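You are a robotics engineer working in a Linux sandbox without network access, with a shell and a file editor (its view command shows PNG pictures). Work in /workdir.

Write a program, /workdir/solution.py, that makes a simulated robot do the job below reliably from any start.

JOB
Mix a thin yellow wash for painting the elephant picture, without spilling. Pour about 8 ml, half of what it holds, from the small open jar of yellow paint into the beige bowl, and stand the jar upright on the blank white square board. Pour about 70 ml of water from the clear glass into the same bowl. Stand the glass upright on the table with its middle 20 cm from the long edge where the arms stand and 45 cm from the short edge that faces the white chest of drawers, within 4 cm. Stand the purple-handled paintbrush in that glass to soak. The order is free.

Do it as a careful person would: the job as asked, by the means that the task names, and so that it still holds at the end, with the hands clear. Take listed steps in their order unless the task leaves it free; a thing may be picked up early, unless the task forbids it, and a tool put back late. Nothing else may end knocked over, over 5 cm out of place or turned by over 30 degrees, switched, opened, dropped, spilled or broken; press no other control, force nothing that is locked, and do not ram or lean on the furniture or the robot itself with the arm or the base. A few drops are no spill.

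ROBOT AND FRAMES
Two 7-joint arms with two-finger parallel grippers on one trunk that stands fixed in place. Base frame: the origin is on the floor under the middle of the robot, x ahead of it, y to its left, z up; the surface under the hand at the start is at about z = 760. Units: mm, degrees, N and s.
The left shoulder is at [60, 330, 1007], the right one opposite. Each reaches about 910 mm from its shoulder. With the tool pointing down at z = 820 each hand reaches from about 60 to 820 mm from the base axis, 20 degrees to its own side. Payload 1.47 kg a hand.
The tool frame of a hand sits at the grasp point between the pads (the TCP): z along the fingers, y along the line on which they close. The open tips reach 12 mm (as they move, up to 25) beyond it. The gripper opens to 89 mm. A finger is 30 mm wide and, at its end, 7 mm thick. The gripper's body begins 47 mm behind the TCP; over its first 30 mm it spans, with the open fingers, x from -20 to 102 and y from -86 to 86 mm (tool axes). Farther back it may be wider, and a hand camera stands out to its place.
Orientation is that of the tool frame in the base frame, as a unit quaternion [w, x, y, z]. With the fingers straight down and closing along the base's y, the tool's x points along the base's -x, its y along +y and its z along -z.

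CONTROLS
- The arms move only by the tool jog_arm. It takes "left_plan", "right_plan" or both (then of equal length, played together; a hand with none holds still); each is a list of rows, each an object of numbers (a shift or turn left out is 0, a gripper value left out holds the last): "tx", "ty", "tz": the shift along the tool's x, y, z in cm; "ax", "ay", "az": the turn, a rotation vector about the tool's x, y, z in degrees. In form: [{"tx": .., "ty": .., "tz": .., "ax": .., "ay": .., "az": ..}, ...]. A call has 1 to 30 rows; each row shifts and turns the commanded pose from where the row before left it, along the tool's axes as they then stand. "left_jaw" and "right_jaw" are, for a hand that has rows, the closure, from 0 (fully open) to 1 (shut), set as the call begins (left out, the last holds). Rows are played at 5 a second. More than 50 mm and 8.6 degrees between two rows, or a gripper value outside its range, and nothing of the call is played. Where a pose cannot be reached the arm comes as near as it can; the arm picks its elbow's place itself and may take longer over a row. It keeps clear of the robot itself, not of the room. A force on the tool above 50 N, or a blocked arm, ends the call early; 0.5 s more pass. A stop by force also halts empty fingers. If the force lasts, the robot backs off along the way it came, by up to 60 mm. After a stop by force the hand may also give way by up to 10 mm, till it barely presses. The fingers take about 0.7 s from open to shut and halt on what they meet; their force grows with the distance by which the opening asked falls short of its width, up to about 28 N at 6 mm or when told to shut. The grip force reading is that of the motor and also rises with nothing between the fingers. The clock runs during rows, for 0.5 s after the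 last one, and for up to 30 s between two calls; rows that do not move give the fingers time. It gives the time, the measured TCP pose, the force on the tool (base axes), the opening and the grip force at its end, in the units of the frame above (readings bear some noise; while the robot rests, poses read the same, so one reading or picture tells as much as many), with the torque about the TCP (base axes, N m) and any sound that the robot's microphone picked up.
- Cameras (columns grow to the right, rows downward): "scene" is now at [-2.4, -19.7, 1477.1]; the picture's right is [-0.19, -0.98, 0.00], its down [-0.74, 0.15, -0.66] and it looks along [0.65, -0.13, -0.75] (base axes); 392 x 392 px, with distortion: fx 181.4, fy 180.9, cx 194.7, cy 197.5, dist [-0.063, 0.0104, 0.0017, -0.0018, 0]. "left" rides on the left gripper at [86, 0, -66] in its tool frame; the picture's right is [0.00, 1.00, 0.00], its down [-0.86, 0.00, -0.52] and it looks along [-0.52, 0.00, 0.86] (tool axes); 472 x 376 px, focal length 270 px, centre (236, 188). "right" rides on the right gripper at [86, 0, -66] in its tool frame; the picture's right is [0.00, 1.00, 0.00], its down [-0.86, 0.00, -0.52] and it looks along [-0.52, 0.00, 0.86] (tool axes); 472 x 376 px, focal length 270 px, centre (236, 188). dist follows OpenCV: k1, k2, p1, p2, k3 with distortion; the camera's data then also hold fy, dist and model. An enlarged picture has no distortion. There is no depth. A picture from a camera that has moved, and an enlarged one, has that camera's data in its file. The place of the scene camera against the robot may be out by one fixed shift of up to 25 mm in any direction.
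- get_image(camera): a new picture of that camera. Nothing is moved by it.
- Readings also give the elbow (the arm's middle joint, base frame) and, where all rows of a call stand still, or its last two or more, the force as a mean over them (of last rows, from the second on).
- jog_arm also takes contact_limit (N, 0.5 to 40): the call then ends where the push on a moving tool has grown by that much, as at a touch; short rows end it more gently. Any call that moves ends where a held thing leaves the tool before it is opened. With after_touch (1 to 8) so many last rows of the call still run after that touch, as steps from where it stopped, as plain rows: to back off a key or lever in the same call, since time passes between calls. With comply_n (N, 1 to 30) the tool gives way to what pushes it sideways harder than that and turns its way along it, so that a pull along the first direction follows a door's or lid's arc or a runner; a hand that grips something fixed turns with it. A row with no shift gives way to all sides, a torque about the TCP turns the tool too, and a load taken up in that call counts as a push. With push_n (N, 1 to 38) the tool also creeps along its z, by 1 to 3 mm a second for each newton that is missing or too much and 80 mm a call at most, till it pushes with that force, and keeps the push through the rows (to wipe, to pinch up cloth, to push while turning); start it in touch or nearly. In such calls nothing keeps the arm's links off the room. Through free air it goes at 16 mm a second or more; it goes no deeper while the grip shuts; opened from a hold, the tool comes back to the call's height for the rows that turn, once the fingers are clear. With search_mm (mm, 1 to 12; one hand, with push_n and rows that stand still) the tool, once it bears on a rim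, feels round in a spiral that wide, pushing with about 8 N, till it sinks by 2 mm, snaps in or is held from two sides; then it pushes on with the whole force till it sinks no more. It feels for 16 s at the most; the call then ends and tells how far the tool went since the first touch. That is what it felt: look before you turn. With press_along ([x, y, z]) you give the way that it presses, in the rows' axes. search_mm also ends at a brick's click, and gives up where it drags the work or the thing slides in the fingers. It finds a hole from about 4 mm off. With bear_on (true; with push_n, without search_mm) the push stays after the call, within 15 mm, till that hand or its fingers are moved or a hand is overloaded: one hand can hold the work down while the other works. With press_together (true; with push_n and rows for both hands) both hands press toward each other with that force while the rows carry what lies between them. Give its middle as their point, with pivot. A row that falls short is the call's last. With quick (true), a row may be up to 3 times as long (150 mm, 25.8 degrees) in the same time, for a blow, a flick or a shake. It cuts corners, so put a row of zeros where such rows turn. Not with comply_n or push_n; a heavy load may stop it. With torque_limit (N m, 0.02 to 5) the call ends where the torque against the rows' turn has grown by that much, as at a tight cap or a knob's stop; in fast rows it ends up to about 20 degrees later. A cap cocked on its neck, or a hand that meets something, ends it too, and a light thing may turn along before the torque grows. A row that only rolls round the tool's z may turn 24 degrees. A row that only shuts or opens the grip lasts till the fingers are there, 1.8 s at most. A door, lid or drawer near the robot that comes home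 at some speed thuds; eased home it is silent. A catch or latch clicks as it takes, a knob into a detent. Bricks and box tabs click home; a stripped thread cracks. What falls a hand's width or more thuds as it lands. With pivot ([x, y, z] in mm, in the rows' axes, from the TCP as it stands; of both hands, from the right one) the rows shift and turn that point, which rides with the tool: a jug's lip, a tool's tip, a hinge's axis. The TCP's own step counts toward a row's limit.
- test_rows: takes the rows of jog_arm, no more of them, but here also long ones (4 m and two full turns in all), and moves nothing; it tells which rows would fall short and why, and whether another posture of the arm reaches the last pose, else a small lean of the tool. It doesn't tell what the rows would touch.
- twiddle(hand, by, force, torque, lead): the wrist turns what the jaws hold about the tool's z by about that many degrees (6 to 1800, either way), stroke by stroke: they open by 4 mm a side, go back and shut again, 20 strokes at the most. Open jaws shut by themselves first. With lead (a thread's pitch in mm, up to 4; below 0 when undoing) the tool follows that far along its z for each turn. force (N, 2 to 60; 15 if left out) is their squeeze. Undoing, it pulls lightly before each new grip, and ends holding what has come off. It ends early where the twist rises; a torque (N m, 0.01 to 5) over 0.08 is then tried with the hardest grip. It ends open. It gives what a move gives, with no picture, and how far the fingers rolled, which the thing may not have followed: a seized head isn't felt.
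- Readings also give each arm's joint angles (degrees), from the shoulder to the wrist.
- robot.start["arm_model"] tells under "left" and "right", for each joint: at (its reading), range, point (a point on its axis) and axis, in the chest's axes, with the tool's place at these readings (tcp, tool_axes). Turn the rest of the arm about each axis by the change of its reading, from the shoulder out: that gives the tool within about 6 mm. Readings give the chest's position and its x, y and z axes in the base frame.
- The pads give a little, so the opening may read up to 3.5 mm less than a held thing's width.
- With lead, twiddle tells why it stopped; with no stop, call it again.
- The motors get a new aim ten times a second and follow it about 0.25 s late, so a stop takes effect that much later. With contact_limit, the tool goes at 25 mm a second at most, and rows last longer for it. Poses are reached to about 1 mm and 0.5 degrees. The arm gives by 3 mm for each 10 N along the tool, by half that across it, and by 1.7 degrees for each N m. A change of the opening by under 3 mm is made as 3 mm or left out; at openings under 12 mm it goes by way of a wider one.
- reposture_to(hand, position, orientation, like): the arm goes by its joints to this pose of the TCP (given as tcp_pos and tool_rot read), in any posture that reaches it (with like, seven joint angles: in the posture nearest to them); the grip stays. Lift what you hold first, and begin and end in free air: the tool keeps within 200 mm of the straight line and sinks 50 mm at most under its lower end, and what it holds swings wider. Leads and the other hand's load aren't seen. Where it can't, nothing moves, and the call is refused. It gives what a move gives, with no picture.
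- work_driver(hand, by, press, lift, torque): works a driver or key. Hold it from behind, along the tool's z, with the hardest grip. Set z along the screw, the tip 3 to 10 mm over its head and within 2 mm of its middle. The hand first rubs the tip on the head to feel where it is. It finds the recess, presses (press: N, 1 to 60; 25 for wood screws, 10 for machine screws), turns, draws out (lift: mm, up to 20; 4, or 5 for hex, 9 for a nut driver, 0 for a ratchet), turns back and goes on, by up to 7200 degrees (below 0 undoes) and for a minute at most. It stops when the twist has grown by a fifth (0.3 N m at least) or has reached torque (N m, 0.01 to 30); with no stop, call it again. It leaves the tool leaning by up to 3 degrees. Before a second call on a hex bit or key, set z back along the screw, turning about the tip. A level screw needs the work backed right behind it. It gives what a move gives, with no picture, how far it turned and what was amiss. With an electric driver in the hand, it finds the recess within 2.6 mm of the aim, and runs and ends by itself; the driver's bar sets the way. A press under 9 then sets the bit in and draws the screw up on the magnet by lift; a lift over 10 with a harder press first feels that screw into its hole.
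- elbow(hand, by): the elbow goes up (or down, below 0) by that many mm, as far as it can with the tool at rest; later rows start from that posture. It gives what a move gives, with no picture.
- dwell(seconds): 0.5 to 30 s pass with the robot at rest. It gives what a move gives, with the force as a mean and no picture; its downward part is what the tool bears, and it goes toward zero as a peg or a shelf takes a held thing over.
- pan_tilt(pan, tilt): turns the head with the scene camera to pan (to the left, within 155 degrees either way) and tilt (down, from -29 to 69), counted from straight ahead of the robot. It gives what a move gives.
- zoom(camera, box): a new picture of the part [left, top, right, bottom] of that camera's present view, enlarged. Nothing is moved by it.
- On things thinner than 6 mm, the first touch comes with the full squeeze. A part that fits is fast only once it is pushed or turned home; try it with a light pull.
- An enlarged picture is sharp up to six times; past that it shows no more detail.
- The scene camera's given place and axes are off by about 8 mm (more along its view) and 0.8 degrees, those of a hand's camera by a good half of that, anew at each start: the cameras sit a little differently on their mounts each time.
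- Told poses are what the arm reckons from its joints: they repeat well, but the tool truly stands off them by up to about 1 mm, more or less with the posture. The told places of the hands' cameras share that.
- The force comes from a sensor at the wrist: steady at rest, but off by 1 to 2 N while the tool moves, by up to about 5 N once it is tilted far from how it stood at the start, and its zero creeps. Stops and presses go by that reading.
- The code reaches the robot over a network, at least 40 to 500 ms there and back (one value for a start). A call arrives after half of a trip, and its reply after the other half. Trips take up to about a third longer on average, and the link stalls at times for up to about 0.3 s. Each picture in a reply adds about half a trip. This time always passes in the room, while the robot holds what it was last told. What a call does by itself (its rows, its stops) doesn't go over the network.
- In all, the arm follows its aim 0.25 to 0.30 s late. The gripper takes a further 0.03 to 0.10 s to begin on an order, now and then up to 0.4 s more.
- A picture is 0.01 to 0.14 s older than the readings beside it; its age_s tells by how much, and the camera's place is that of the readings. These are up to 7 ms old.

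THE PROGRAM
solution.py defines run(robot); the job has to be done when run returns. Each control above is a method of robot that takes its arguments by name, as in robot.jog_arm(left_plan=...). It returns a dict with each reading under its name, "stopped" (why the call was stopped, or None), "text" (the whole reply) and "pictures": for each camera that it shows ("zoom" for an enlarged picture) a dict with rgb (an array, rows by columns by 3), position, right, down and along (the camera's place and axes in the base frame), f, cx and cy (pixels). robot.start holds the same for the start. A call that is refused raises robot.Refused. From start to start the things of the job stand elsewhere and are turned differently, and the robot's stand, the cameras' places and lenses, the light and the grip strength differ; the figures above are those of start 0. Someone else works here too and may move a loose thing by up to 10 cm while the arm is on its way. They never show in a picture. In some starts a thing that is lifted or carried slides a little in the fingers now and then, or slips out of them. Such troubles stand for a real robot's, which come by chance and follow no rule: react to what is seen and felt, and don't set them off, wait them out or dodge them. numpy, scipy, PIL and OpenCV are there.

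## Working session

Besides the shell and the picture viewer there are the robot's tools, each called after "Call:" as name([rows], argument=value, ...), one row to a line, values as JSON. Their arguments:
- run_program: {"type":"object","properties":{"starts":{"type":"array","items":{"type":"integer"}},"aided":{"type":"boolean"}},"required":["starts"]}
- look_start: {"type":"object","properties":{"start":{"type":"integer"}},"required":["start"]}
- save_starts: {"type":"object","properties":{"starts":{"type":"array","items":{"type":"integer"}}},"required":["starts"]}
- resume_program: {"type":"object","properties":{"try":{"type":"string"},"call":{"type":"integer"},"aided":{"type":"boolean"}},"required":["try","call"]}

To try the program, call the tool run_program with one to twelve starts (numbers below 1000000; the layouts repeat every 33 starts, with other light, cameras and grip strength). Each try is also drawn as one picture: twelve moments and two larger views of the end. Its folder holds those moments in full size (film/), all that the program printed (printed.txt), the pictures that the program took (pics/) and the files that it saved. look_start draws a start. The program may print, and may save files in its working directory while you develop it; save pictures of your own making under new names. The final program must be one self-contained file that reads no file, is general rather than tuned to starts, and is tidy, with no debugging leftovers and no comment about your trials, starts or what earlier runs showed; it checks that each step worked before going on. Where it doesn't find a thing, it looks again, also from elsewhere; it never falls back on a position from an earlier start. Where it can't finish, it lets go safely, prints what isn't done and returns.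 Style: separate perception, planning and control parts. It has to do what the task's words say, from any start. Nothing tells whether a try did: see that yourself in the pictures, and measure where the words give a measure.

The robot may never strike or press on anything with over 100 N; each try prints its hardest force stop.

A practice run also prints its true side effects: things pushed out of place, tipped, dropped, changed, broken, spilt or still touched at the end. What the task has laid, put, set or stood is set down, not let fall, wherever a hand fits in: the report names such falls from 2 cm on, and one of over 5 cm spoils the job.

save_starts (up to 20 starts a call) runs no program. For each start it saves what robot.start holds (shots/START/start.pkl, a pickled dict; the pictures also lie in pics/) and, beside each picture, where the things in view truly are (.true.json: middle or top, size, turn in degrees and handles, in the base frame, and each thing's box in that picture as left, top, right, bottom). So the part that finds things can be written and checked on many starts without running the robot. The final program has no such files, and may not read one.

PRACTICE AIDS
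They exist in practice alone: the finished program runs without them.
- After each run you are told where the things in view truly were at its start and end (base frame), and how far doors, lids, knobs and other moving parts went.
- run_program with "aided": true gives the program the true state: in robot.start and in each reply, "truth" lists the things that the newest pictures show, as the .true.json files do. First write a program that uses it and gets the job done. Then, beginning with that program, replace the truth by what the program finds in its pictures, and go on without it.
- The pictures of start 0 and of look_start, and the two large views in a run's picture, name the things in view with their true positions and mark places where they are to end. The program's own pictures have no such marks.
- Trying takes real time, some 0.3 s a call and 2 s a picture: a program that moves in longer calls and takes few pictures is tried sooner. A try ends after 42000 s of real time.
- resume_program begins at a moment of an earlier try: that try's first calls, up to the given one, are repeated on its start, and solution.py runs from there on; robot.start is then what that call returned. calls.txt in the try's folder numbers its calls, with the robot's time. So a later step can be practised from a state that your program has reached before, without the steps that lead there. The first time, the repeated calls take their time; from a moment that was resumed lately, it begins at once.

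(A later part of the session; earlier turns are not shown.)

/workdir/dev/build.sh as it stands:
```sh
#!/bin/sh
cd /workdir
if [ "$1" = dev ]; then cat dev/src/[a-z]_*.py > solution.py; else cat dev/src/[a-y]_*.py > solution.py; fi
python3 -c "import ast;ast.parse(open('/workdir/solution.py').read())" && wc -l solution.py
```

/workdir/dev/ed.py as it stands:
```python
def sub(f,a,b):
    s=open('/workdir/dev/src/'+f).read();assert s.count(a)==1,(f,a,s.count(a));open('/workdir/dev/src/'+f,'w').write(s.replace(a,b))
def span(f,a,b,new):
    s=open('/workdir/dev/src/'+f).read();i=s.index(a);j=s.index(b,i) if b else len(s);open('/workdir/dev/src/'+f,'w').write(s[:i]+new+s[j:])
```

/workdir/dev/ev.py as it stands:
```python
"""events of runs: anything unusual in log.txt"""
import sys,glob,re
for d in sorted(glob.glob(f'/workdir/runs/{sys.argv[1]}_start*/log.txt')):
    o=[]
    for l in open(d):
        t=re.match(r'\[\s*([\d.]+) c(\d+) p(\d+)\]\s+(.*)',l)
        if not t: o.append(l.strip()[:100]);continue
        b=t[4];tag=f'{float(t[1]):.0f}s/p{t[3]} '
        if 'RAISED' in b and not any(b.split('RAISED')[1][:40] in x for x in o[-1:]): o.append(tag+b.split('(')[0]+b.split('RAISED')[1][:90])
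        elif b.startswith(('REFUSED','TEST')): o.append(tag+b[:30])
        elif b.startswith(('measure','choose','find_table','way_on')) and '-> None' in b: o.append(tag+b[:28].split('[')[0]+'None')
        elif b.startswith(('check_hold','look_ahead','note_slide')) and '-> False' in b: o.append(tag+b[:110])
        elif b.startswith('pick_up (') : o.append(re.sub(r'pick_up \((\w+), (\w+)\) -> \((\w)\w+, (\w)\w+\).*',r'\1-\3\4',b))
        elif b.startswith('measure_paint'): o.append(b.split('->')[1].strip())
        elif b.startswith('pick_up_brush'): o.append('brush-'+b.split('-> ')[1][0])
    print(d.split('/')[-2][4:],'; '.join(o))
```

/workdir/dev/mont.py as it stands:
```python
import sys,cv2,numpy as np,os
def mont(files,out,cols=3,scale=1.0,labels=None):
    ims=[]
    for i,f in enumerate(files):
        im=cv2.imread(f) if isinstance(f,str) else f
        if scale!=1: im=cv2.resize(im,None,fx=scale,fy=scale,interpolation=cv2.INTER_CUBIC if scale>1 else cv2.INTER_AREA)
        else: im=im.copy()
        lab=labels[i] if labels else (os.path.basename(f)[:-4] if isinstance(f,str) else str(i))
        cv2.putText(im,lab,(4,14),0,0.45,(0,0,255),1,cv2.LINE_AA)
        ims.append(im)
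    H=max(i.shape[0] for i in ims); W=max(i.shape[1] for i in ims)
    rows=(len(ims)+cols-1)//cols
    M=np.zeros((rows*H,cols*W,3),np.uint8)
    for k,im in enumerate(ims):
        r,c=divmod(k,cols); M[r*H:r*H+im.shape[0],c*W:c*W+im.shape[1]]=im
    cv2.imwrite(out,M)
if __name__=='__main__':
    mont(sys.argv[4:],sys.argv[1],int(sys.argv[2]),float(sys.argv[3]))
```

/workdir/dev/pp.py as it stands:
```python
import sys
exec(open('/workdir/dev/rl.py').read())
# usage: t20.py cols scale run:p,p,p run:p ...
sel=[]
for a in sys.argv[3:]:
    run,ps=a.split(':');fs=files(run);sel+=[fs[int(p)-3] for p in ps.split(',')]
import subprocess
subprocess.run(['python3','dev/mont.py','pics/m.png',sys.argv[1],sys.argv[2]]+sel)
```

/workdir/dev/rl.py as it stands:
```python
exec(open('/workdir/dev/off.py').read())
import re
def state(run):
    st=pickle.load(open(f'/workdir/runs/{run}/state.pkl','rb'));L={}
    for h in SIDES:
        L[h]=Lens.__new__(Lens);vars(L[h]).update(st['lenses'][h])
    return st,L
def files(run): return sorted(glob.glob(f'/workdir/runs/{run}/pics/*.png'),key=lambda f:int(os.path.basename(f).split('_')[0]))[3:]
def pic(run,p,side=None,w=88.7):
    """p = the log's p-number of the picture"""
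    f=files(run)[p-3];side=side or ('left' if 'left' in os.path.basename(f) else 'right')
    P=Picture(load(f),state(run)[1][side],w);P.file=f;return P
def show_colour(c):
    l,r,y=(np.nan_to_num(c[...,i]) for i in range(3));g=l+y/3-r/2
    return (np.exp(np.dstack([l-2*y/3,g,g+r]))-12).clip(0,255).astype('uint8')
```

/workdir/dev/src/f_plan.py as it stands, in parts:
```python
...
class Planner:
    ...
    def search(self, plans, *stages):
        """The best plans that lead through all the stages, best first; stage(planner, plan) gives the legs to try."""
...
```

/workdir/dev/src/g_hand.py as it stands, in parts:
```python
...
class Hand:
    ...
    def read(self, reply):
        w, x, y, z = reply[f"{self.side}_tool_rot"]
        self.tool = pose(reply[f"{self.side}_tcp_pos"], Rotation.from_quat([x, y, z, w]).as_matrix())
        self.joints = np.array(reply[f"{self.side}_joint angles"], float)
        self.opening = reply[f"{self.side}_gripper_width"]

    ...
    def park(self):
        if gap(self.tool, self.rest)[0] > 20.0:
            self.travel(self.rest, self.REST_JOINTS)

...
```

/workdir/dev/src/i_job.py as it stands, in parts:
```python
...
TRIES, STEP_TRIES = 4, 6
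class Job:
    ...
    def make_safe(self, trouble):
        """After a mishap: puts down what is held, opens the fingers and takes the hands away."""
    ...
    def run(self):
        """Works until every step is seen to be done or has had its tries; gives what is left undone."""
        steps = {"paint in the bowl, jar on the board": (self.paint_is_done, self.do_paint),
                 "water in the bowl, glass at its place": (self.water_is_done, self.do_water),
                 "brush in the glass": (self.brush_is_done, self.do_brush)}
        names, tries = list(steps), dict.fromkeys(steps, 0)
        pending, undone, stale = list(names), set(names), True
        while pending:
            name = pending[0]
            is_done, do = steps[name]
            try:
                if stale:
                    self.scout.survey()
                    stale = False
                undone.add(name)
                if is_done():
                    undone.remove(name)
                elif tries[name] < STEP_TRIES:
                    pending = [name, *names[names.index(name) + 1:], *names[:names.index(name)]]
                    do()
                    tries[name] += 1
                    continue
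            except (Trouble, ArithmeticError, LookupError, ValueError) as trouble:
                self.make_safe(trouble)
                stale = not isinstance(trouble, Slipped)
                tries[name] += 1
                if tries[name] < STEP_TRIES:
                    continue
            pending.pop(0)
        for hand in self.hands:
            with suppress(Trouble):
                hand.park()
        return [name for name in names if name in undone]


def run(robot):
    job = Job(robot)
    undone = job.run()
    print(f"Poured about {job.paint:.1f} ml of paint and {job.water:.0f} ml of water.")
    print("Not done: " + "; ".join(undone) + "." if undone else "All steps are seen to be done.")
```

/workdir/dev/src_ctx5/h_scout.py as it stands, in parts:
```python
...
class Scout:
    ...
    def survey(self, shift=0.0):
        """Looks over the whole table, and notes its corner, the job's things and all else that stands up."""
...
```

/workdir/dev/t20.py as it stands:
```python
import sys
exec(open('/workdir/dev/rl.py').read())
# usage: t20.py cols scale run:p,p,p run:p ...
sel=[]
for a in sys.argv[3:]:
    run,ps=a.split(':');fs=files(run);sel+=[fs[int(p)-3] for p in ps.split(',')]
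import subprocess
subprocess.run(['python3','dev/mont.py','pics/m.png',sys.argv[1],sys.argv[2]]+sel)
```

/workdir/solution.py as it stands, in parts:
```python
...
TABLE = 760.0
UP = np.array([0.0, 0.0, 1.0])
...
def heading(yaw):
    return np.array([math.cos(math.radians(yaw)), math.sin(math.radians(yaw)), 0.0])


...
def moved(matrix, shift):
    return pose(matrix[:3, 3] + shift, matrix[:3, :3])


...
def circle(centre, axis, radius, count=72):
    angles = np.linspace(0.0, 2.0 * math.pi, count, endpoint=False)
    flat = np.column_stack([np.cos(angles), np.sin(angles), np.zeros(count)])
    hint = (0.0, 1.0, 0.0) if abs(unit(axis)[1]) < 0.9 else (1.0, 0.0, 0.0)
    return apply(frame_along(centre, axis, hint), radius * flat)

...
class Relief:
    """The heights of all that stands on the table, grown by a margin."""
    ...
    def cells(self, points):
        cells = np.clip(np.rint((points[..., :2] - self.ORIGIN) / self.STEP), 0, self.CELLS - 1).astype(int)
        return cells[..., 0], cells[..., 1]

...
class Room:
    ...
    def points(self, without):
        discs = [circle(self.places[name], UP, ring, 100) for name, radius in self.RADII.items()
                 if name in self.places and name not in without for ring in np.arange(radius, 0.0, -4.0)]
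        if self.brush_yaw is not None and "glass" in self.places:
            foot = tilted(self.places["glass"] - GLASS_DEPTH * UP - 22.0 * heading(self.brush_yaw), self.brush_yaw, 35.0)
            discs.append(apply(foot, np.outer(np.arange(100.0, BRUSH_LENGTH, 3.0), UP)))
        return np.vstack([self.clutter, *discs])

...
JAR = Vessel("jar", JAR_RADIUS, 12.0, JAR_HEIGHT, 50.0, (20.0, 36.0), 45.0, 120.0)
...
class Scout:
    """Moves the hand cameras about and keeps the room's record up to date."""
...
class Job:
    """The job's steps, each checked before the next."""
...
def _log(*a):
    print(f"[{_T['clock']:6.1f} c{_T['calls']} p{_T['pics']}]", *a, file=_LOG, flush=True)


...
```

```bash
cd /workdir && python3 dev/ev.py 028 | cut -c1-700; for s in 50 47 22; do echo == $s; grep -E "note_slide|bring_to_bowl|measure_glass|tilt_that|pour_water|check_hold" runs/028_start$s/log.txt | cut -c1-200; done
```

```text
start19 97s/p31 measure_glass (Picture, None; jar-rT; 2.04; 8.31; 246s/p42 measure_glass (Picture, None; glass-rT; brush-l
start20 jar-rT; 2.16; 7.66; glass-rT; brush-r
start22 jar-rT; 180s/p33 bring_to_bowl  Slipped('the jar slipped out of the fingers'); jar-rT; 2.28; 7.13; glass-rT; brush-r
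start23 jar-lT; 1.98; 7.78; glass-lT; brush-l
start24 jar-rT; 2.38; 7.82; glass-rT; brush-l
start36 jar-rT; 2.16; 7.87; glass-rT; brush-l
start37 jar-lT; 1.87; 7.72; glass-rT; brush-l
start45 jar-lT; 1.14; 7.31; glass-rT; brush-r
start47 jar-lT; 2.44; 6.81; 8.18; glass-rT; brush-l
start50 jar-rT; 1.81; 7.70; glass-rT; 322s/p44 note_slide ([428.5 -83.4 897. ]z[-0.13, 0.15, 0.98], 4.00) -> False ; 322s/p44 check_hold (right, glass) -> False  | true [433.0, -90.0, 856.0] tilt 11; glass-lT; 401s/p48 note_slide ([448.3  96.1 907.7]z[-0.12, -0.07, 0.99], 4.00) -> False ; 401s/p48 check_hold (left, glass) -> False  | true [453.0, 99.0, 866.0] tilt 9; glass-lT; brush-r
== 50
[ 116.3 c64 p31] measure_glass (Picture, [ 837.5 -222.   845. ]z[0.0, 0.0, 1.0], (6.00, 6.00, 3.00)) -> ([ 840.3 -219.6  844.9]z[0.02, 0.0, 1.0], 32.25) 
[ 179.0 c85 p34] note_slide ([ 335.1 -100.7  866.8]z[-0.0, 0.0, 1.0], 8.00) -> True 
[ 179.0 c85 p34] check_hold (right, jar) -> True  | true [334.0, -100.0, 849.0] tilt 0
[ 188.5 c89 p36] bring_to_bowl (right, jar) -> Pour  | true [330.0, 7.0, 826.0] tilt 45
[ 281.1 c122 p42] measure_glass (Picture, [ 837.3 -222.6  845. ]z[0.0, 0.0, 1.0], (6.00, 6.00, 3.00)) -> ([ 840.7 -219.5  844.6]z[0.02, 0.0, 1.0], 32.25) 
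[ 294.4 c127 p43] measure_glass (Picture, [ 838.7 -223.   845. ]z[0.0, 0.0, 1.0], (6.00, 6.00, 3.00)) -> ([ 841.6 -220.2  844.9]z[0.01, 0.01, 1.0], 32.25) 
[ 322.5 c137 p44] measure_glass (Picture, [428.5 -84.1 895.7]z[-0.1, 0.11, 0.99], (4.00, 4.00, 6.00)) -> ([428.9 -83.7 896.2]z[-0.1, 0.13, 0.99], 31.63) 
[ 322.5 c137 p44] note_slide ([428.5 -83.4 897. ]z[-0.13, 0.15, 0.98], 4.00) -> False 
[ 322.5 c137 p44] check_hold (right, glass) -> False  | true [433.0, -90.0, 856.0] tilt 11
[ 322.5 c137 p44] bring_to_bowl (right, glass) -> None  | true [433.0, -90.0, 856.0] tilt 11
[ 322.5 c137 p44] pour_water (right) -> None  w 68.9 hold [ -9.5   0.  -21.2]z[0.95, 0.0, -0.32]
[ 332.3 c141 p45] measure_glass (Picture, [ 507.3 -411.1  905.4]z[0.01, -0.0, 1.0], (4.00, 4.00, 6.00)) -> ([ 507.3 -411.3  904.8]z[0.02, -0.05, 1.0], 32.76) 
[ 332.3 c141 p45] note_slide ([ 507.3 -411.2  905.1]z[0.01, -0.02, 1.0], 4.00) -> True 
[ 332.3 c141 p45] check_hold (right, glass) -> True  | true [506.0, -411.0, 863.0] tilt 2
[ 356.0 c149 p46] measure_glass (Picture, [ 457.2 -304.   845. ]z[0.0, 0.0, 1.0], (6.00, 6.00, 3.00)) -> ([ 460.  -301.4  844.3]z[0.03, 0.01, 1.0], 32.01) 
[ 377.4 c155 p47] measure_glass (Picture, [ 458.  -303.4  845. ]z[0.0, 0.0, 1.0], (6.00, 6.00, 3.00)) -> ([ 460.4 -300.7  843.6]z[0.02, 0.01, 1.0], 32.25) 
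[ 401.3 c163 p48] measure_glass (Picture, [447.7  95.9 907.5]z[-0.13, -0.08, 0.99], (4.00, 4.00, 6.00)) -> ([448.3  95.8 906.5]z[-0.09, -0.07, 0.99], 31.00) 
[ 401.3 c163 p48] note_slide ([448.3  96.1 907.7]z[-0.12, -0.07, 0.99], 4.00) -> False 
[ 401.3 c163 p48] check_hold (left, glass) -> False  | true [453.0, 99.0, 866.0] tilt 9
[ 401.3 c163 p48] bring_to_bowl (left, glass) -> None  | true [453.0, 99.0, 866.0] tilt 9
[ 401.3 c163 p48] pour_water (left) -> None  w 67.2 hold [-17.    0.  -32.4]z[0.93, 0.0, -0.37]
[ 410.5 c167 p49] measure_glass (Picture, [ 497.4 -191.9  903.8]z[-0.0, 0.0, 1.0], (4.00, 4.00, 6.00)) -> ([ 498.2 -190.7  906.2]z[-0.0, -0.09, 1.0], 31.04) 
[ 410.5 c167 p49] note_slide ([ 497.8 -191.1  905.3]z[-0.02, -0.06, 1.0], 4.00) -> True 
[ 410.5 c167 p49] check_hold (left, glass) -> True  | true [498.0, -189.0, 863.0] tilt 3
[ 440.4 c177 p50] measure_glass (Picture, [ 457.2 -304.   845. ]z[0.0, 0.0, 1.0], (6.00, 6.00, 3.00)) -> ([ 460.2 -301.3  844.3]z[0.03, 0.0, 1.0], 32.26) 
[ 464.0 c183 p51] measure_glass (Picture, [ 456.7 -303.3  845. ]z[0.0, 0.0, 1.0], (6.00, 6.00, 3.00)) -> ([ 460.4 -300.6  843.5]z[0.02, 0.01, 1.0], 32.25) 
[ 489.5 c192 p52] measure_glass (Picture, [456.9 101.  916.3]z[-0.0, 0.0, 1.0], (4.00, 4.00, 6.00)) -> ([457.1 101.  915.9]z[0.03, 0.01, 1.0], 32.75) 
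[ 489.5 c192 p52] note_slide ([457.  101.1 916.2]z[0.0, 0.01, 1.0], 4.00) -> True 
[ 489.5 c192 p52] check_hold (left, glass) -> True  | true [456.0, 101.0, 874.0] tilt 0
[ 497.3 c195 p54] note_slide ([350.4  40.  903.6]z[-0.43, -0.27, 0.86], 4.00) -> True 
[ 497.3 c195 p54] bring_to_bowl (left, glass) -> Pour  | true [368.0, 51.0, 868.0] tilt 29
[ 497.3 c195 p54] tilt_that_leaves (56.72) -> 62.39 
[ 497.3 c195 p54] tilt_that_leaves (126.72) -> 44.86 
[ 513.4 c200 p55] measure_glass (Picture, [456.8 105.7 915.4]z[0.0, 0.0, 1.0], (4.00, 4.00, 6.00)) -> ([457.  105.6 915. ]z[0.04, 0.0, 1.0], 55.77) 
[ 513.4 c200 p55] note_slide ([457.2 106.  915.2]z[0.03, 0.02, 1.0], 4.00) -> True 
[ 513.4 c200 p55] check_hold (left, glass) -> True  | true [456.0, 106.0, 874.0] tilt 1
[ 513.4 c200 p55] pour_water (left) -> None  w 67.5 hold [-11.    0.  -37.6]z[0.87, 0.0, -0.5]
[ 522.1 c204 p56] measure_glass (Picture, [ 498.7 -189.7  905.2]z[-0.0, -0.0, 1.0], (4.00, 4.00, 6.00)) -> ([ 498.9 -189.6  905. ]z[0.02, 0.01, 1.0], 55.75) 
[ 522.1 c204 p56] note_slide ([ 498.7 -189.6  905. ]z[0.0, 0.01, 1.0], 4.00) -> True 
[ 522.1 c204 p56] check_hold (left, glass) -> True  | true [498.0, -190.0, 864.0] tilt 1
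[ 550.5 c213 p57] measure_glass (Picture, [ 455.7 -307.   845. ]z[0.0, 0.0, 1.0], (6.00, 6.00, 3.00)) -> ([ 458.8 -303.6  846.1]z[0.02, 0.0, 1.0], 56.25) 
[ 631.5 c242 p61] measure_glass (Picture, [ 455.8 -306.6  845. ]z[0.0, 0.0, 1.0], (6.00, 6.00, 3.00)) -> ([ 458.7 -303.7  846.3]z[-0.0, 0.0, 1.0], 50.25) 
[ 650.0 c251 p65] measure_glass (Picture, [ 455.7 -306.7  845. ]z[0.0, 0.0, 1.0], (6.00, 6.00, 3.00)) -> ([ 458.8 -303.8  846.4]z[-0.0, 0.0, 1.0], 50.25) 
== 47
[ 105.1 c65 p31] measure_glass (Picture, [ 935. -255.  845.]z[0.0, 0.0, 1.0], (6.00, 6.00, 3.00)) -> ([ 936.5 -252.3  843.8]z[-0.02, 0.01, 1.0], 32.74) 
[ 149.3 c82 p34] note_slide ([387.6 196.5 866.3]z[0.0, -0.01, 1.0], 8.00) -> True 
[ 149.3 c82 p34] check_hold (left, jar) -> True  | true [387.0, 197.0, 850.0] tilt 1
[ 158.2 c86 p36] bring_to_bowl (left, jar) -> Pour  | true [366.0, 87.0, 827.0] tilt 45
[ 250.1 c118 p43] measure_glass (Picture, [ 933.5 -253.8  845. ]z[0.0, 0.0, 1.0], (6.00, 6.00, 3.00)) -> ([ 936.2 -252.1  844.1]z[-0.02, 0.01, 1.0], 32.49) 
[ 258.7 c122 p44] measure_glass (Picture, [ 932.7 -255.6  845. ]z[0.0, 0.0, 1.0], (6.00, 6.00, 3.00)) -> ([ 936.6 -252.1  844.4]z[-0.02, -0.0, 1.0], 33.00) 
[ 287.7 c132 p45] measure_glass (Picture, [422.1 -67.6 916.4]z[-0.0, 0.0, 1.0], (4.00, 4.00, 6.00)) -> ([422.4 -67.6 916.3]z[0.01, 0.01, 1.0], 32.00) 
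[ 287.7 c132 p45] note_slide ([422.1 -67.6 916.4]z[-0.0, 0.0, 1.0], 4.00) -> True 
[ 287.7 c132 p45] check_hold (right, glass) -> True  | true [422.0, -68.0, 875.0] tilt 0
[ 294.8 c135 p47] note_slide ([375.9  44.4 904.9]z[-0.19, 0.45, 0.88], 4.00) -> True 
[ 294.8 c135 p47] bring_to_bowl (right, glass) -> Pour  | true [383.0, 25.0, 869.0] tilt 29
[ 294.8 c135 p47] tilt_that_leaves (59.11) -> 61.74 
[ 294.8 c135 p47] tilt_that_leaves (129.11) -> 44.17 
[ 310.2 c140 p48] measure_glass (Picture, [425.3 -70.2 915.8]z[0.01, 0.0, 1.0], (4.00, 4.00, 6.00)) -> ([425.4 -70.3 915.7]z[0.01, -0.01, 1.0], 55.50) 
[ 310.2 c140 p48] note_slide ([425.3 -70.2 915.8]z[0.01, 0.0, 1.0], 4.00) -> True 
[ 310.2 c140 p48] check_hold (right, glass) -> True  | true [424.0, -70.0, 874.0] tilt 1
[ 310.2 c140 p48] pour_water (right) -> None  w 68.0 hold [-11.    0.  -37.6]z[0.87, 0.0, -0.5]
[ 317.9 c144 p49] measure_glass (Picture, [ 469.8 -320.7  905.6]z[-0.0, -0.0, 1.0], (4.00, 4.00, 6.00)) -> ([ 469.9 -320.8  905.4]z[0.0, -0.02, 1.0], 55.00) 
[ 317.9 c144 p49] note_slide ([ 469.8 -320.7  905.6]z[-0.0, -0.0, 1.0], 4.00) -> True 
[ 317.9 c144 p49] check_hold (right, glass) -> True  | true [469.0, -321.0, 864.0] tilt 0
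[ 340.0 c152 p50] measure_glass (Picture, [ 458.9 -204.7  845. ]z[0.0, 0.0, 1.0], (6.00, 6.00, 3.00)) -> ([ 461.3 -201.5  845.6]z[0.02, -0.0, 1.0], 55.50) 
[ 425.4 c187 p54] measure_glass (Picture, [ 458.3 -204.5  845. ]z[0.0, 0.0, 1.0], (6.00, 6.00, 3.00)) -> ([ 461.1 -201.8  846. ]z[-0.01, 0.0, 1.0], 50.75) 
[ 444.2 c197 p58] measure_glass (Picture, [ 458.1 -204.8  845. ]z[0.0, 0.0, 1.0], (6.00, 6.00, 3.00)) -> ([ 460.9 -201.5  845.7]z[0.01, -0.02, 1.0], 52.25) 
== 22
[ 125.3 c65 p31] measure_glass (Picture, [ 750.5 -279.   845. ]z[0.0, 0.0, 1.0], (6.00, 6.00, 3.00)) -> ([ 753.9 -275.8  844.7]z[0.02, 0.0, 1.0], 32.00) 
[ 180.3 c83 p33] bring_to_bowl (right, jar) RAISED Slipped('the jar slipped out of the fingers')
[ 247.3 c105 p36] note_slide ([ 309.2 -258.2  884.3]z[-0.01, -0.0, 1.0], 8.00) -> True 
[ 247.3 c105 p36] check_hold (right, jar) -> True  | true [309.0, -258.0, 865.0] tilt 0
[ 257.2 c109 p38] bring_to_bowl (right, jar) -> Pour  | true [289.0, -150.0, 859.0] tilt 45
[ 357.3 c143 p44] measure_glass (Picture, [ 750.9 -278.8  845. ]z[0.0, 0.0, 1.0], (6.00, 6.00, 3.00)) -> ([ 754.1 -275.7  844.6]z[0.02, 0.0, 1.0], 32.00) 
[ 371.2 c148 p45] measure_glass (Picture, [ 750.6 -279.2  845. ]z[0.0, 0.0, 1.0], (6.00, 6.00, 3.00)) -> ([ 754.4 -276.1  844.3]z[0.02, 0.0, 1.0], 32.00) 
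[ 397.2 c157 p46] measure_glass (Picture, [ 363.1 -262.4  915.8]z[-0.0, 0.0, 1.0], (4.00, 4.00, 6.00)) -> ([ 363.6 -262.8  915.9]z[0.04, -0.03, 1.0], 32.77) 
[ 397.2 c157 p46] note_slide ([ 363.  -262.4  915.9]z[-0.0, 0.0, 1.0], 4.00) -> True 
[ 397.2 c157 p46] check_hold (right, glass) -> True  | true [363.0, -263.0, 873.0] tilt 0
[ 405.2 c160 p48] note_slide ([ 298.1 -154.2  906. ]z[-0.26, 0.42, 0.87], 4.00) -> True 
[ 405.2 c160 p48] bring_to_bowl (right, glass) -> Pour  | true [309.0, -172.0, 869.0] tilt 30
[ 405.2 c160 p48] tilt_that_leaves (56.64) -> 62.42 
[ 405.2 c160 p48] tilt_that_leaves (126.64) -> 44.88 
[ 421.7 c165 p49] measure_glass (Picture, [ 361.9 -261.   915.4]z[-0.0, 0.0, 1.0], (4.00, 4.00, 6.00)) -> ([ 362.  -260.9  915.4]z[0.01, 0.01, 1.0], 56.00) 
[ 421.7 c165 p49] note_slide ([ 361.9 -261.   915.5]z[-0.0, 0.0, 1.0], 4.00) -> True 
[ 421.7 c165 p49] check_hold (right, glass) -> True  | true [362.0, -261.0, 874.0] tilt 0
[ 421.7 c165 p49] pour_water (right) -> None  w 67.6 hold [-11.   0. -33.]z[0.77, 0.0, -0.64]
[ 427.0 c168 p50] measure_glass (Picture, [ 391.9 -418.   905.1]z[0.0, -0.0, 1.0], (4.00, 4.00, 6.00)) -> ([ 392.1 -418.2  905. ]z[0.01, -0.02, 1.0], 56.50) 
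[ 427.0 c168 p50] note_slide ([ 391.9 -418.1  905.1]z[0.0, -0.0, 1.0], 4.00) -> True 
[ 427.0 c168 p50] check_hold (right, glass) -> True  | true [392.0, -418.0, 863.0] tilt 0
[ 450.1 c176 p51] measure_glass (Picture, [ 407.2 -302.5  845. ]z[0.0, 0.0, 1.0], (6.00, 6.00, 3.00)) -> ([ 410.5 -299.7  845.6]z[0.02, 0.0, 1.0], 56.25) 
[ 537.1 c207 p55] measure_glass (Picture, [ 407.5 -302.7  845. ]z[0.0, 0.0, 1.0], (6.00, 6.00, 3.00)) -> ([ 410.4 -299.6  845.8]z[0.0, -0.0, 1.0], 50.00) 
[ 557.3 c216 p59] measure_glass (Picture, [ 407.4 -302.6  845. ]z[0.0, 0.0, 1.0], (6.00, 6.00, 3.00)) -> ([ 410.4 -299.7  845.8]z[0.01, 0.0, 1.0], 50.75) 
```

View /workdir/runs/028_start50/film.png

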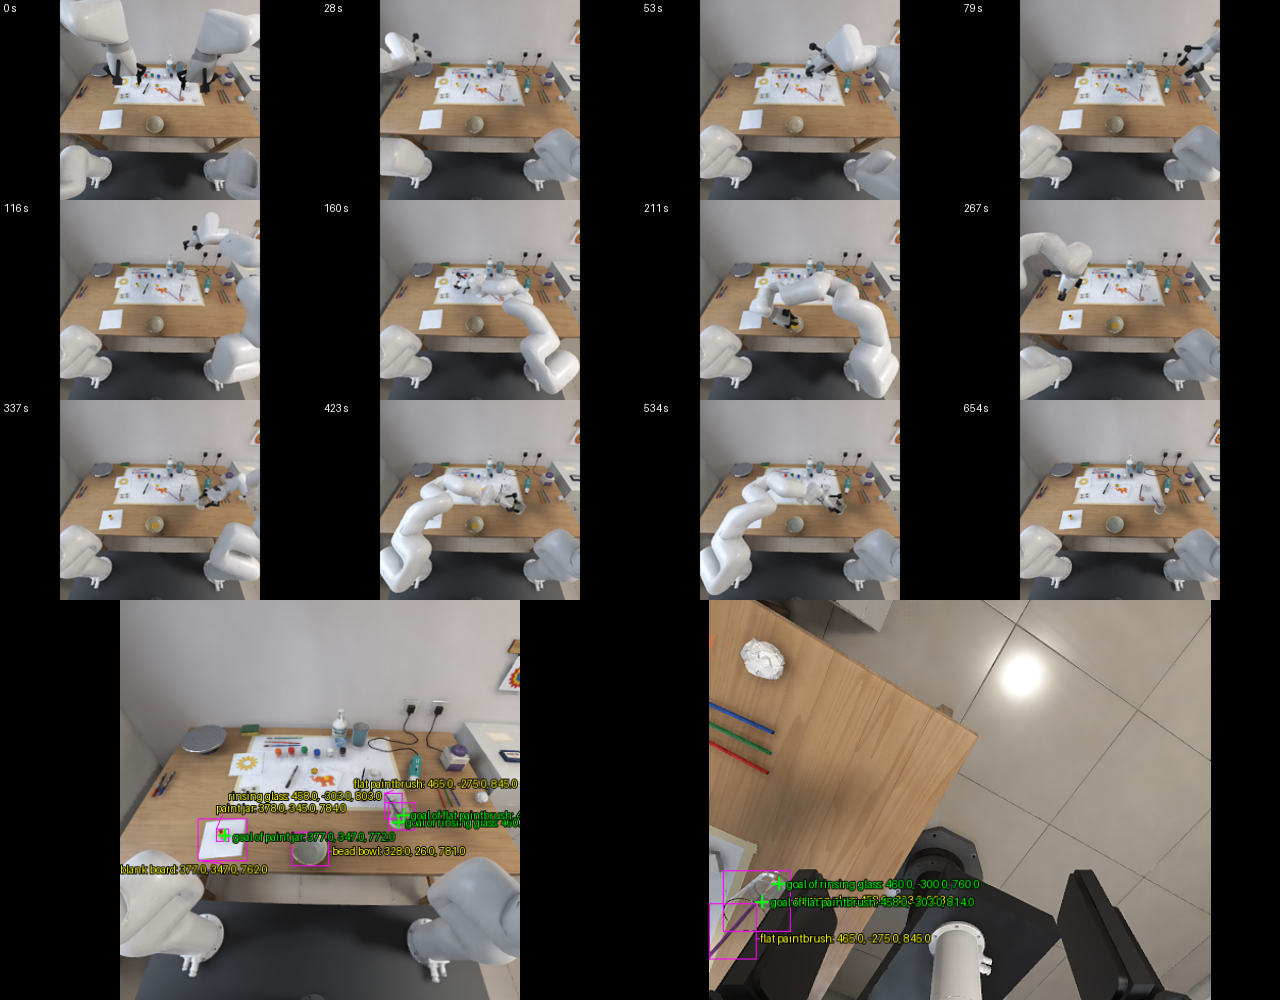

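```bash
cd /workdir && cat > dev/wet.py <<'EOF'
"""montage of the first picture after the water pour, per start of a run"""
import sys,glob,re,subprocess
sel=[]
for d in sorted(glob.glob(f'/workdir/runs/{sys.argv[1]}_start*/log.txt')):
    ps=[re.search(r' p(\d+)\]',l)[1] for l in open(d) if '] pour_water' in l]
    if ps: sel.append(d.split('/')[-2]+':'+ps[-1])
print(sel)
subprocess.run(['python3','dev/pp.py','4','1.0']+sel)
EOF
python3 dev/wet.py 028
```

```text
['028_start19:47', '028_start20:47', '028_start22:49', '028_start23:47', '028_start24:47', '028_start36:47', '028_start37:47', '028_start45:47', '028_start47:48', '028_start50:55']
```

View /workdir/pics/m.png

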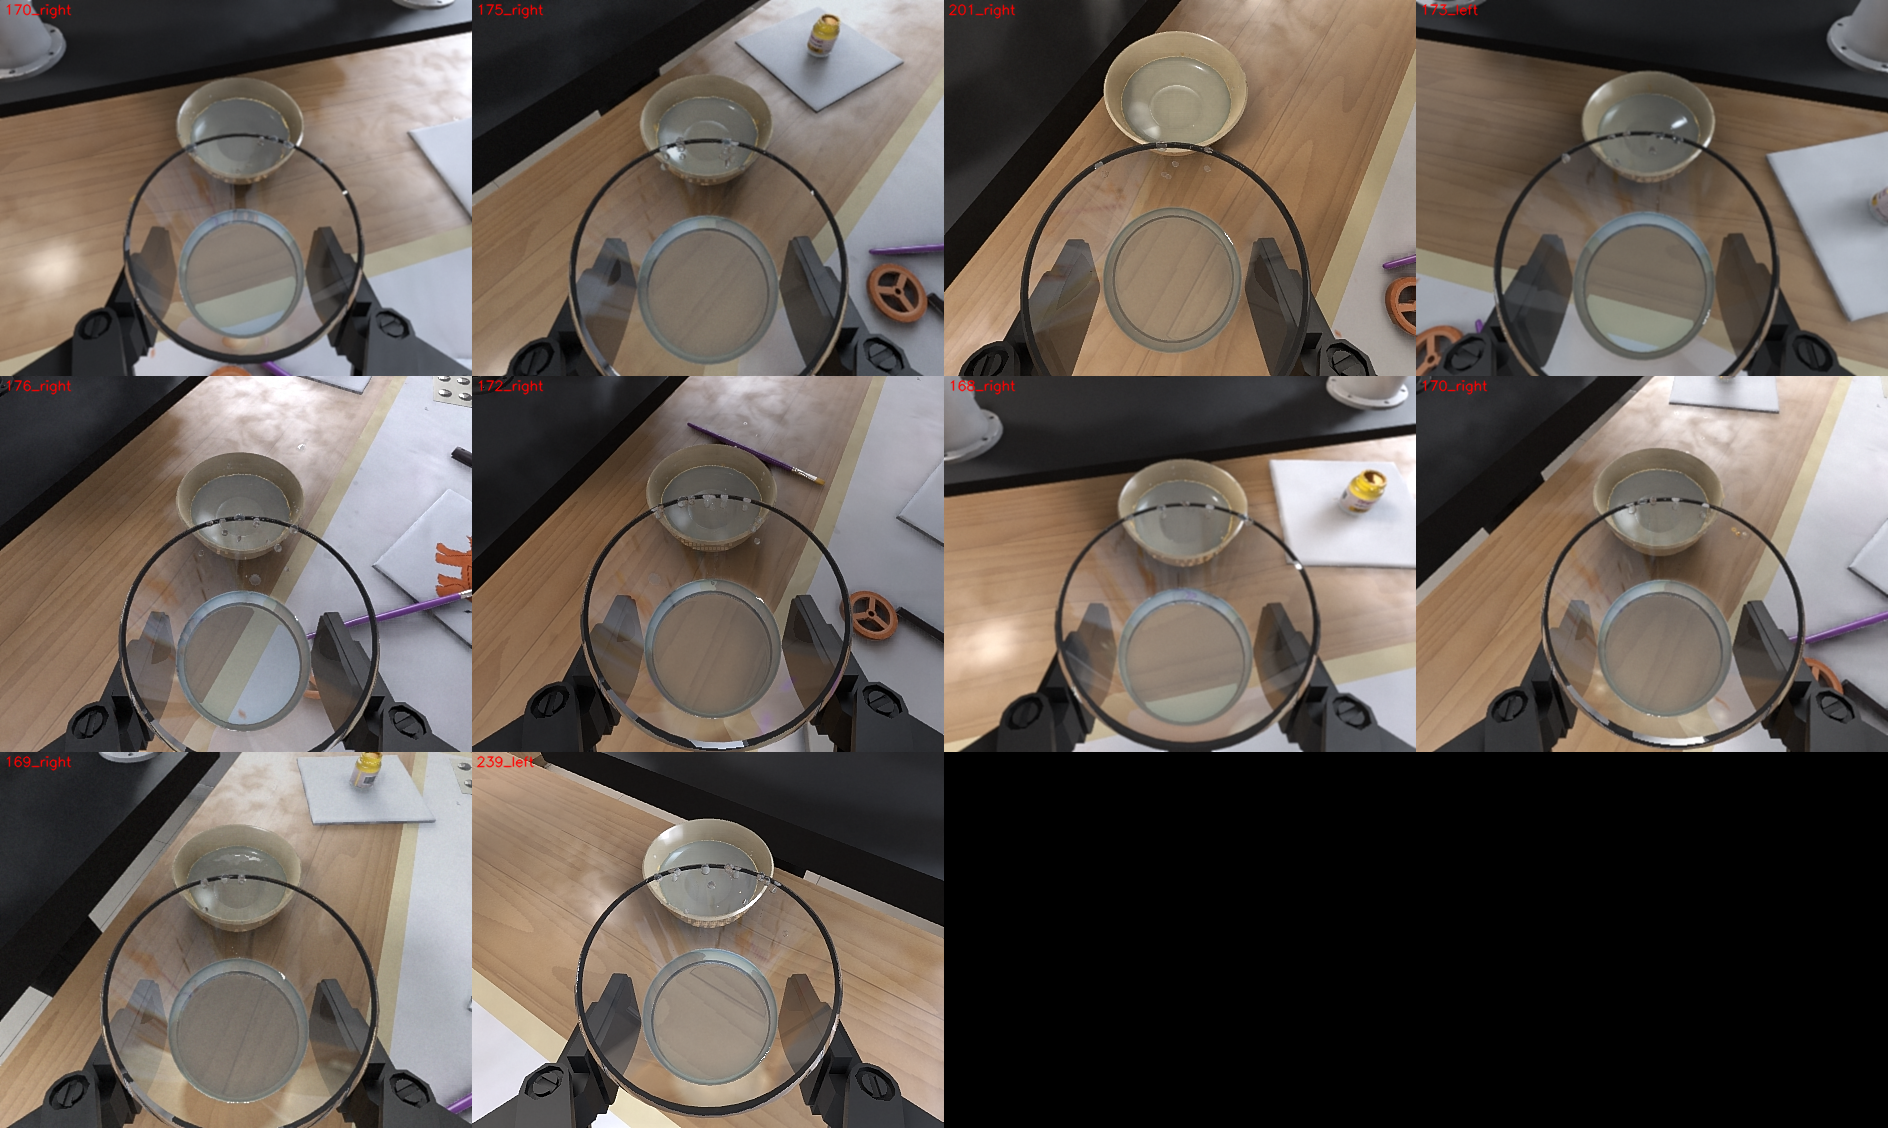

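```bash
cd /workdir && cat > /tmp/e.py <<'EOF'
exec(open('dev/ed.py').read())
span('i_job.py','''        """Works until every step is seen''','''def run(robot):''','''        """Works until every step is seen to be done or has had its tries; gives what is left undone."""
        steps = {"paint in the bowl, jar on the board": (self.paint_is_done, self.do_paint),
                 "water in the bowl, glass at its place": (self.water_is_done, self.do_water),
                 "brush in the glass": (self.brush_is_done, self.do_brush)}
        tries, done, stale = dict.fromkeys(steps, 0), set(), True
        while pending := [name for name in steps if name not in done and tries[name] <= STEP_TRIES]:
            name = pending[0]
            is_done, do = steps[name]
            try:
                if stale:
                    self.scout.survey()
                    stale = False
                if is_done():
                    done.add(name)
                    continue
                if tries[name] < STEP_TRIES:
                    do()
            except (Trouble, ArithmeticError, LookupError, ValueError) as trouble:
                self.make_safe(trouble)
                stale = not isinstance(trouble, Slipped)
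            tries[name] += 1
            done.clear()
        for hand in self.hands:
            with suppress(Trouble):
                hand.park()
        return [name for name in steps if name not in done]


''')
EOF
python3 /tmp/e.py; sed -n 61,249p dev/src/c_find.py; python3 - <<'EOF'
import glob,re
# did anything get moved by someone before being picked up?
for d in sorted(glob.glob('/workdir/runs/02[1-8]_start*/log.txt')):
    first={};picked=set()
    for l in open(d):
        m=re.search(r'\] pick_up \((\w+)',l)
        if m: picked.add(m[1])
        if '] pick_up_brush' in l: picked.add('brush')
        m=re.search(r'\] measure \(\w+, (\w+),.*true \[(.*?)\]',l)
        if m and m[1] not in picked:
            p=eval(m[2]);q=first.setdefault(m[1],p)
            if max(abs(a-b) for a,b in zip(p,q))>12: print(d.split('/')[-2],l[:22],m[1],q,p);first[m[1]]=p
EOF
```

```text
    def peaks(self, scores, least, count=1):
        """The best places beyond the robot's own stand, best first."""
        tops = (scores >= ndimage.maximum_filter(scores, 15)) & (scores >= least) & (self.points[..., 0] > STAND_FRONT)
        places = []
        for place in self.points[tops][np.argsort(-scores[tops])]:
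            if len(places) < count and all(apart(place, other) > 30.0 for other in places):
                places.append(place.astype(float))
        return places


def is_wood(colour):
    return (colour[..., 1] > 0.115) & (colour[..., 1] < 0.3) & (colour[..., 2] > 0.2) & (colour[..., 2] < 0.6)


def is_yellow(colour):
    return (colour[..., 2] > 0.65) & (colour[..., 1] > -0.1) & (colour[..., 1] < 0.42 * colour[..., 2])


def is_brown(colour):
    return (colour[..., 1] > 0.35) & (colour[..., 2] > 0.6)


def is_purple(colour):
    return (colour[..., 1] > 0.12) & (colour[..., 1] - 2.0 * colour[..., 2] > 0.3) & (colour[..., 2] < 0.0)


def raised_points(pictures):
    """Points that stand above the table, and their colours, from pictures taken a short way apart."""
    def texture(picture):
        light = picture.light + picture.yellowness / 2.0
        detail = cv2.GaussianBlur(light, (3, 3), 0.7) - cv2.blur(np.nan_to_num(light, nan=4.0), (9, 9))
        return np.where(np.isfinite(light), np.tanh(detail / 0.15), np.nan).astype(np.float32)

    first, others = pictures[0], pictures[1:]
    reference, textures = texture(first), [texture(picture) for picture in others]
    rows, columns = reference.shape
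    corners = np.float32([[0, 0], [columns, 0], [columns, rows], [0, rows]])
    heights = np.arange(-21.0, 190.0, 3.0)
    costs = np.empty((len(heights), rows, columns), np.float32)
    for height, cost in zip(heights, costs):
        plane = first.on_plane(corners, (TABLE + height) * UP)
        squares = np.zeros_like(reference)
        for picture, image in zip(others, textures):
            warp = cv2.getPerspectiveTransform(corners, np.float32(picture.project(plane)))
            squares += (reference - cv2.warpPerspective(
                image, warp, (columns, rows), flags=cv2.INTER_LINEAR | cv2.WARP_INVERSE_MAP, borderValue=math.nan)) ** 2
        cost[:] = cv2.blur(np.nan_to_num(squares, nan=2.0), (5, 5))
    lowest = costs.min(axis=0)
    best = heights[(costs == lowest).argmax(axis=0)]
    rival = reduce(np.minimum, (np.where(np.abs(height - best) > 20.0, cost, np.inf) for height, cost in zip(heights, costs)))
    contrast = cv2.blur(np.nan_to_num(reference) ** 2, (5, 5))
    sure = (lowest < 0.4 * rival - 0.002) & (lowest < 0.5 * contrast) & (np.abs(reference) > 0.08)
    level = sure & (np.abs(best) < 15.0)
    best -= np.median(best[level]) if level.sum() > 200 else 0.0
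    sure &= (best >= 12.0) & (costs[np.abs(heights) < 15.0].max(axis=0) < 1.9)
    points = first.on_plane(np.argwhere(sure)[:, ::-1], (TABLE + best[sure])[:, None] * UP)
    crowded = cKDTree(points).query_ball_point(points, 9.0, return_length=True) >= 12
    return points[crowded], first.colour[sure][crowded]


def without_slivers(points):
    """Drops raised points that float in thin groups of their own, which come from mismatched edges."""
    cells = ((points[:, :2] - points[:, :2].min(axis=0)) // 8.0).astype(int)
    grid = np.zeros(cells.max(axis=0) + 1, bool)
    grid[tuple(cells.T)] = True
    labels = ndimage.label(grid, np.ones((3, 3)))[0][tuple(cells.T)]
    groups = (points[labels == label] for label in np.unique(labels))
    return np.vstack([group for group in groups if group[:, 2].min() < TABLE + 25.0
                      or len(group) > 2 and np.linalg.eigvalsh(np.cov(group[:, :2].T))[0] > 3.5 ** 2])


def fit_edge(along, across):
    """Slope and offset of the straight line that most of these samples lie on, or None."""
    if len(along) < 40:
        return None
    slopes = np.radians(np.arange(-12.0, 12.1, 0.5))
    offsets = across - slopes[:, None] * along
    votes = (np.abs(offsets[:, :, None] - offsets[:, None, ::4]) < 4.0).sum(axis=1)
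    slope, seed = np.unravel_index(votes.argmax(), votes.shape)
    near = np.abs(offsets[slope] - offsets[slope, 4 * seed]) < 4.0
    return np.polyfit(along[near], across[near], 1) if near.sum() >= 40 else None


def find_table_corner(pictures, centre):
    """The corner of the near long edge and the right short edge; x points across the table, y along it."""
    view = TopView(at_height(centre, TABLE), 600.0, 3.0)
    colour = view.mean(view.colours(pictures))
    labels, count = ndimage.label(ndimage.binary_opening(is_wood(colour), iterations=2))
    if not count:
        return None
    wood = labels == np.argmax(np.bincount(labels.ravel())[1:]) + 1
    lines = []
    for axis in (0, 1):
        mask, seen, points = (np.swapaxes(a, 0, axis) for a in (wood, np.isfinite(colour[..., 0]), view.points))
        first, lanes = mask.argmax(axis=0), np.arange(mask.shape[1])
        border = points[first, lanes][(first > 4) & seen[first - 4, lanes]]
        lines.append(fit_edge(border[:, 1 - axis], border[:, axis] - view.step / 2.0))
    if lines[0] is None or lines[1] is None or abs(lines[0][0] + lines[1][0]) > 0.06:
        return None
    corner = np.linalg.solve([[1.0, -lines[0][0]], [-lines[1][0], 1.0]], [lines[0][1], lines[1][1]])
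    return tilted(at_height(corner, TABLE), -math.degrees(math.atan(lines[0][0])))


def find_bowl(pictures, centre, reach):
    """The middle of the bowl's rim: a ring of its size with a warm colour inside."""
    view = TopView(at_height(centre, TABLE + BOWL_HEIGHT), reach + BOWL_RADIUS, 1.5)
    colour = view.mean(view.colours(pictures))
    beige = (colour[..., 2] > 0.06) & (colour[..., 1] < 0.45 * colour[..., 2] + 0.01)
    rim = circle(np.zeros(3), UP, BOWL_RADIUS, 360)
    found = view.peaks(view.match(view.edges(pictures), rim, rim) * (view.share(beige, BOWL_RADIUS) > 0.25), 0.3)
    return found[0] if found else None


def find_board(pictures, centre, reach):
    """The middle of the blank board's top: a square of its size, seen on three sides at least, and plain white inside."""
    view = TopView(at_height(centre, TABLE + BOARD_HEIGHT), reach + BOARD_SIDE, 2.5)
    marks = np.fmin.reduce([np.max([colour[..., 1] / 0.09, colour[..., 2] / 0.16, colour[..., 2] / -0.3], axis=0)
                            for colour in view.colours(pictures)])
    plain = view.share(marks > 1.0, 0.42 * BOARD_SIDE) < 0.16
    edges, in_view = view.edges(pictures), np.isfinite(marks)[..., None].astype(np.float32)
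    side = np.column_stack([np.full(60, 0.5), np.linspace(-0.5, 0.5, 60), np.zeros(60)]) * BOARD_SIDE

    def side_score(yaw):
        line = apply(tilted(np.zeros(3), yaw), side)
        seen = view.trace(in_view, line, np.ones((len(line), 1)))
        return view.match(edges, line, np.tile(heading(yaw), (len(line), 1))) / np.maximum(seen, 0.5)

    scores = (np.average(np.sort([side_score(yaw + quarter) for quarter in (0, 90, 180, 270)], axis=0),
                         axis=0, weights=(2.0, 6.0, 1.0, 1.0)) for yaw in np.arange(0.0, 90.0, 2.5))
    found = view.peaks(reduce(np.maximum, scores) * plain, 0.46)
    return found[0] if found else None


def find_jar(points, colours):
    """The middle of the jar's mouth: a small yellow cluster at its height."""
    yellow = points[is_yellow(colours) & (np.abs(points[:, 2] - TABLE - JAR_HEIGHT + 4.0) < 11.0)]
    if not len(yellow):
        return None
    tree = cKDTree(yellow[:, :2])
    inner, outer = (tree.query_ball_point(yellow[:, :2], radius, return_length=True) for radius in (28.0, 60.0))
    scores = inner - 4 * (outer - inner)
    if scores.max() < 15:
        return None
    cluster = yellow[tree.query_ball_point(yellow[scores.argmax(), :2], 28.0)]
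    return at_height(np.percentile(cluster, [5, 95], axis=0).mean(axis=0), TABLE + JAR_HEIGHT)


def find_glasses(pictures, centre, reach):
    """Places where the glass's rim may be, best first: thin dark rings of its size, cooler in colour inside."""
    view = TopView(at_height(centre, TABLE + GLASS_HEIGHT), reach + GLASS_RADIUS, 1.5)
    outline, weights = circle(np.zeros(3), UP, 1.0, 200), np.ones((200, 1))
    scores = []
    for colour in view.colours(pictures):
        light, redness = np.nan_to_num(colour[..., 0]), np.nan_to_num(colour[..., 1:2])
        lines = np.minimum(cv2.morphologyEx(light, cv2.MORPH_BLACKHAT, np.ones((5, 5))) / 0.12, light > 0)[..., None]
        rim, inner, outer = (view.trace(lines, (GLASS_RADIUS + shift) * outline, weights) for shift in (0, -5, 5))
        coolness = view.trace(redness, 50.0 * outline, weights) - view.trace(redness, 15.0 * outline, weights)
        score = ndimage.maximum_filter(rim - (inner + outer) / 2.0, 5) + np.clip(5.0 * coolness, 0.0, 0.15)
        scores.append(np.where(light > 0, score, np.nan))
    return view.peaks(np.nan_to_num(view.mean(scores)), 0.3, 4)


def find_handle(pictures, plane, reach, least_seen=0.6):
    """The ends of the brush's purple handle on this plane, the thick end last."""
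    grid = TopView(np.zeros(3), reach + HANDLE_LENGTH / 2.0, 0.3 + reach / 500.0).points.reshape(-1, 3)
    points = apply(plane, grid)
    flat = grid[np.any([is_purple(picture.at(picture.colour, points)) for picture in pictures], axis=0), :2]
    cells = 2.0 * np.unique(np.round(flat / 2.0), axis=0)
    if len(cells) < 50:
        return None
    lines = []
    for yaw in np.arange(0.0, 180.0, 1.0):
        across = np.sort(cells @ heading(yaw)[:2])
        counts = np.searchsorted(across, across + 5.0) - np.arange(len(across))
        lines.append((counts.max(), yaw, across[counts.argmax()] + 2.5))
    _, yaw, offset = max(lines)
    flat = flat[np.abs(flat @ heading(yaw)[:2] - offset) < 6.0]
    along = flat @ heading(yaw + 90.0)[:2]
    marks = np.unique(np.round(along))
    first = marks[np.argmax(np.searchsorted(marks, marks + HANDLE_LENGTH + 12.0) - np.arange(len(marks)))]
    flat = flat[(along > first - 1.0) & (along < first + HANDLE_LENGTH + 13.0)]
    middle = flat.mean(axis=0)
    direction = np.linalg.svd(flat - middle, full_matrices=False)[2][0]
    along = (flat - middle) @ direction
    ends = np.array(sorted((along.min(), along.max()), key=abs, reverse=True))
    if len(np.unique(np.round(along / 5.0))) * 5.0 < least_seen * HANDLE_LENGTH:
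        return None
    return apply(plane, np.column_stack([middle + ends[:, None] * direction, np.zeros(2)]))
021_start100 [ 112.9 c72 p33] measu jar (779.0, 250.0, 779.0) (788.0, 188.0, 779.0)
```

```bash
cd /workdir && cat > dev/perturb.py <<'EOF'

_rng = np.random.default_rng(int(abs(hash(str(_time.time_ns()))) % 10 ** 6))
_once = set()
def _shift(job, name, size=90.0):
    room = job.room
    rel = Relief(room.points((name,)), 24.0)
    for _ in range(200):
        d = size * heading(_rng.uniform(0, 360)); p = room.places[name] + d
        if p[0] > 300 and rel.heights[rel.cells(circle(p, UP, 55.0))].max() < TABLE + 20: break
    room.places[name] = p
    _log("PERTURB", name, d)
    return d
def _first(key):
    new = key not in _once; _once.add(key); return new
_cg = Job.choose_grasp
def _choose_grasp(self, vessel, frame, to_pour):
    if _first(vessel.name):
        frame[:3, 3] += _shift(self, vessel.name, 80.0)
        _shift(self, "bowl")
        if vessel is JAR: _shift(self, "board")
    return _cg(self, vessel, frame, to_pour)
Job.choose_grasp = _choose_grasp
_sb = Job.stand_brush
def _stand_brush(self, hand):
    if _first("stand"): _shift(self, "glass", 70.0)
    return _sb(self, hand)
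Job.stand_brush = _stand_brush
_lo = Scout.locate
def _locate(self, name):
    frame = _lo(self, name)
    if name == "brush" and _first("brush"):
        d = 70.0 * heading(_rng.uniform(0, 360)); frame = moved(frame, d); self.room.places[name] = self.room.places[name] + d; _log("PERTURB brush", d)
    return frame
Scout.locate = _locate
FLOW_LAG = -1.0
EOF
dev/build.sh dev && cat dev/perturb.py >> solution.py
```

```text
1954 solution.py
```

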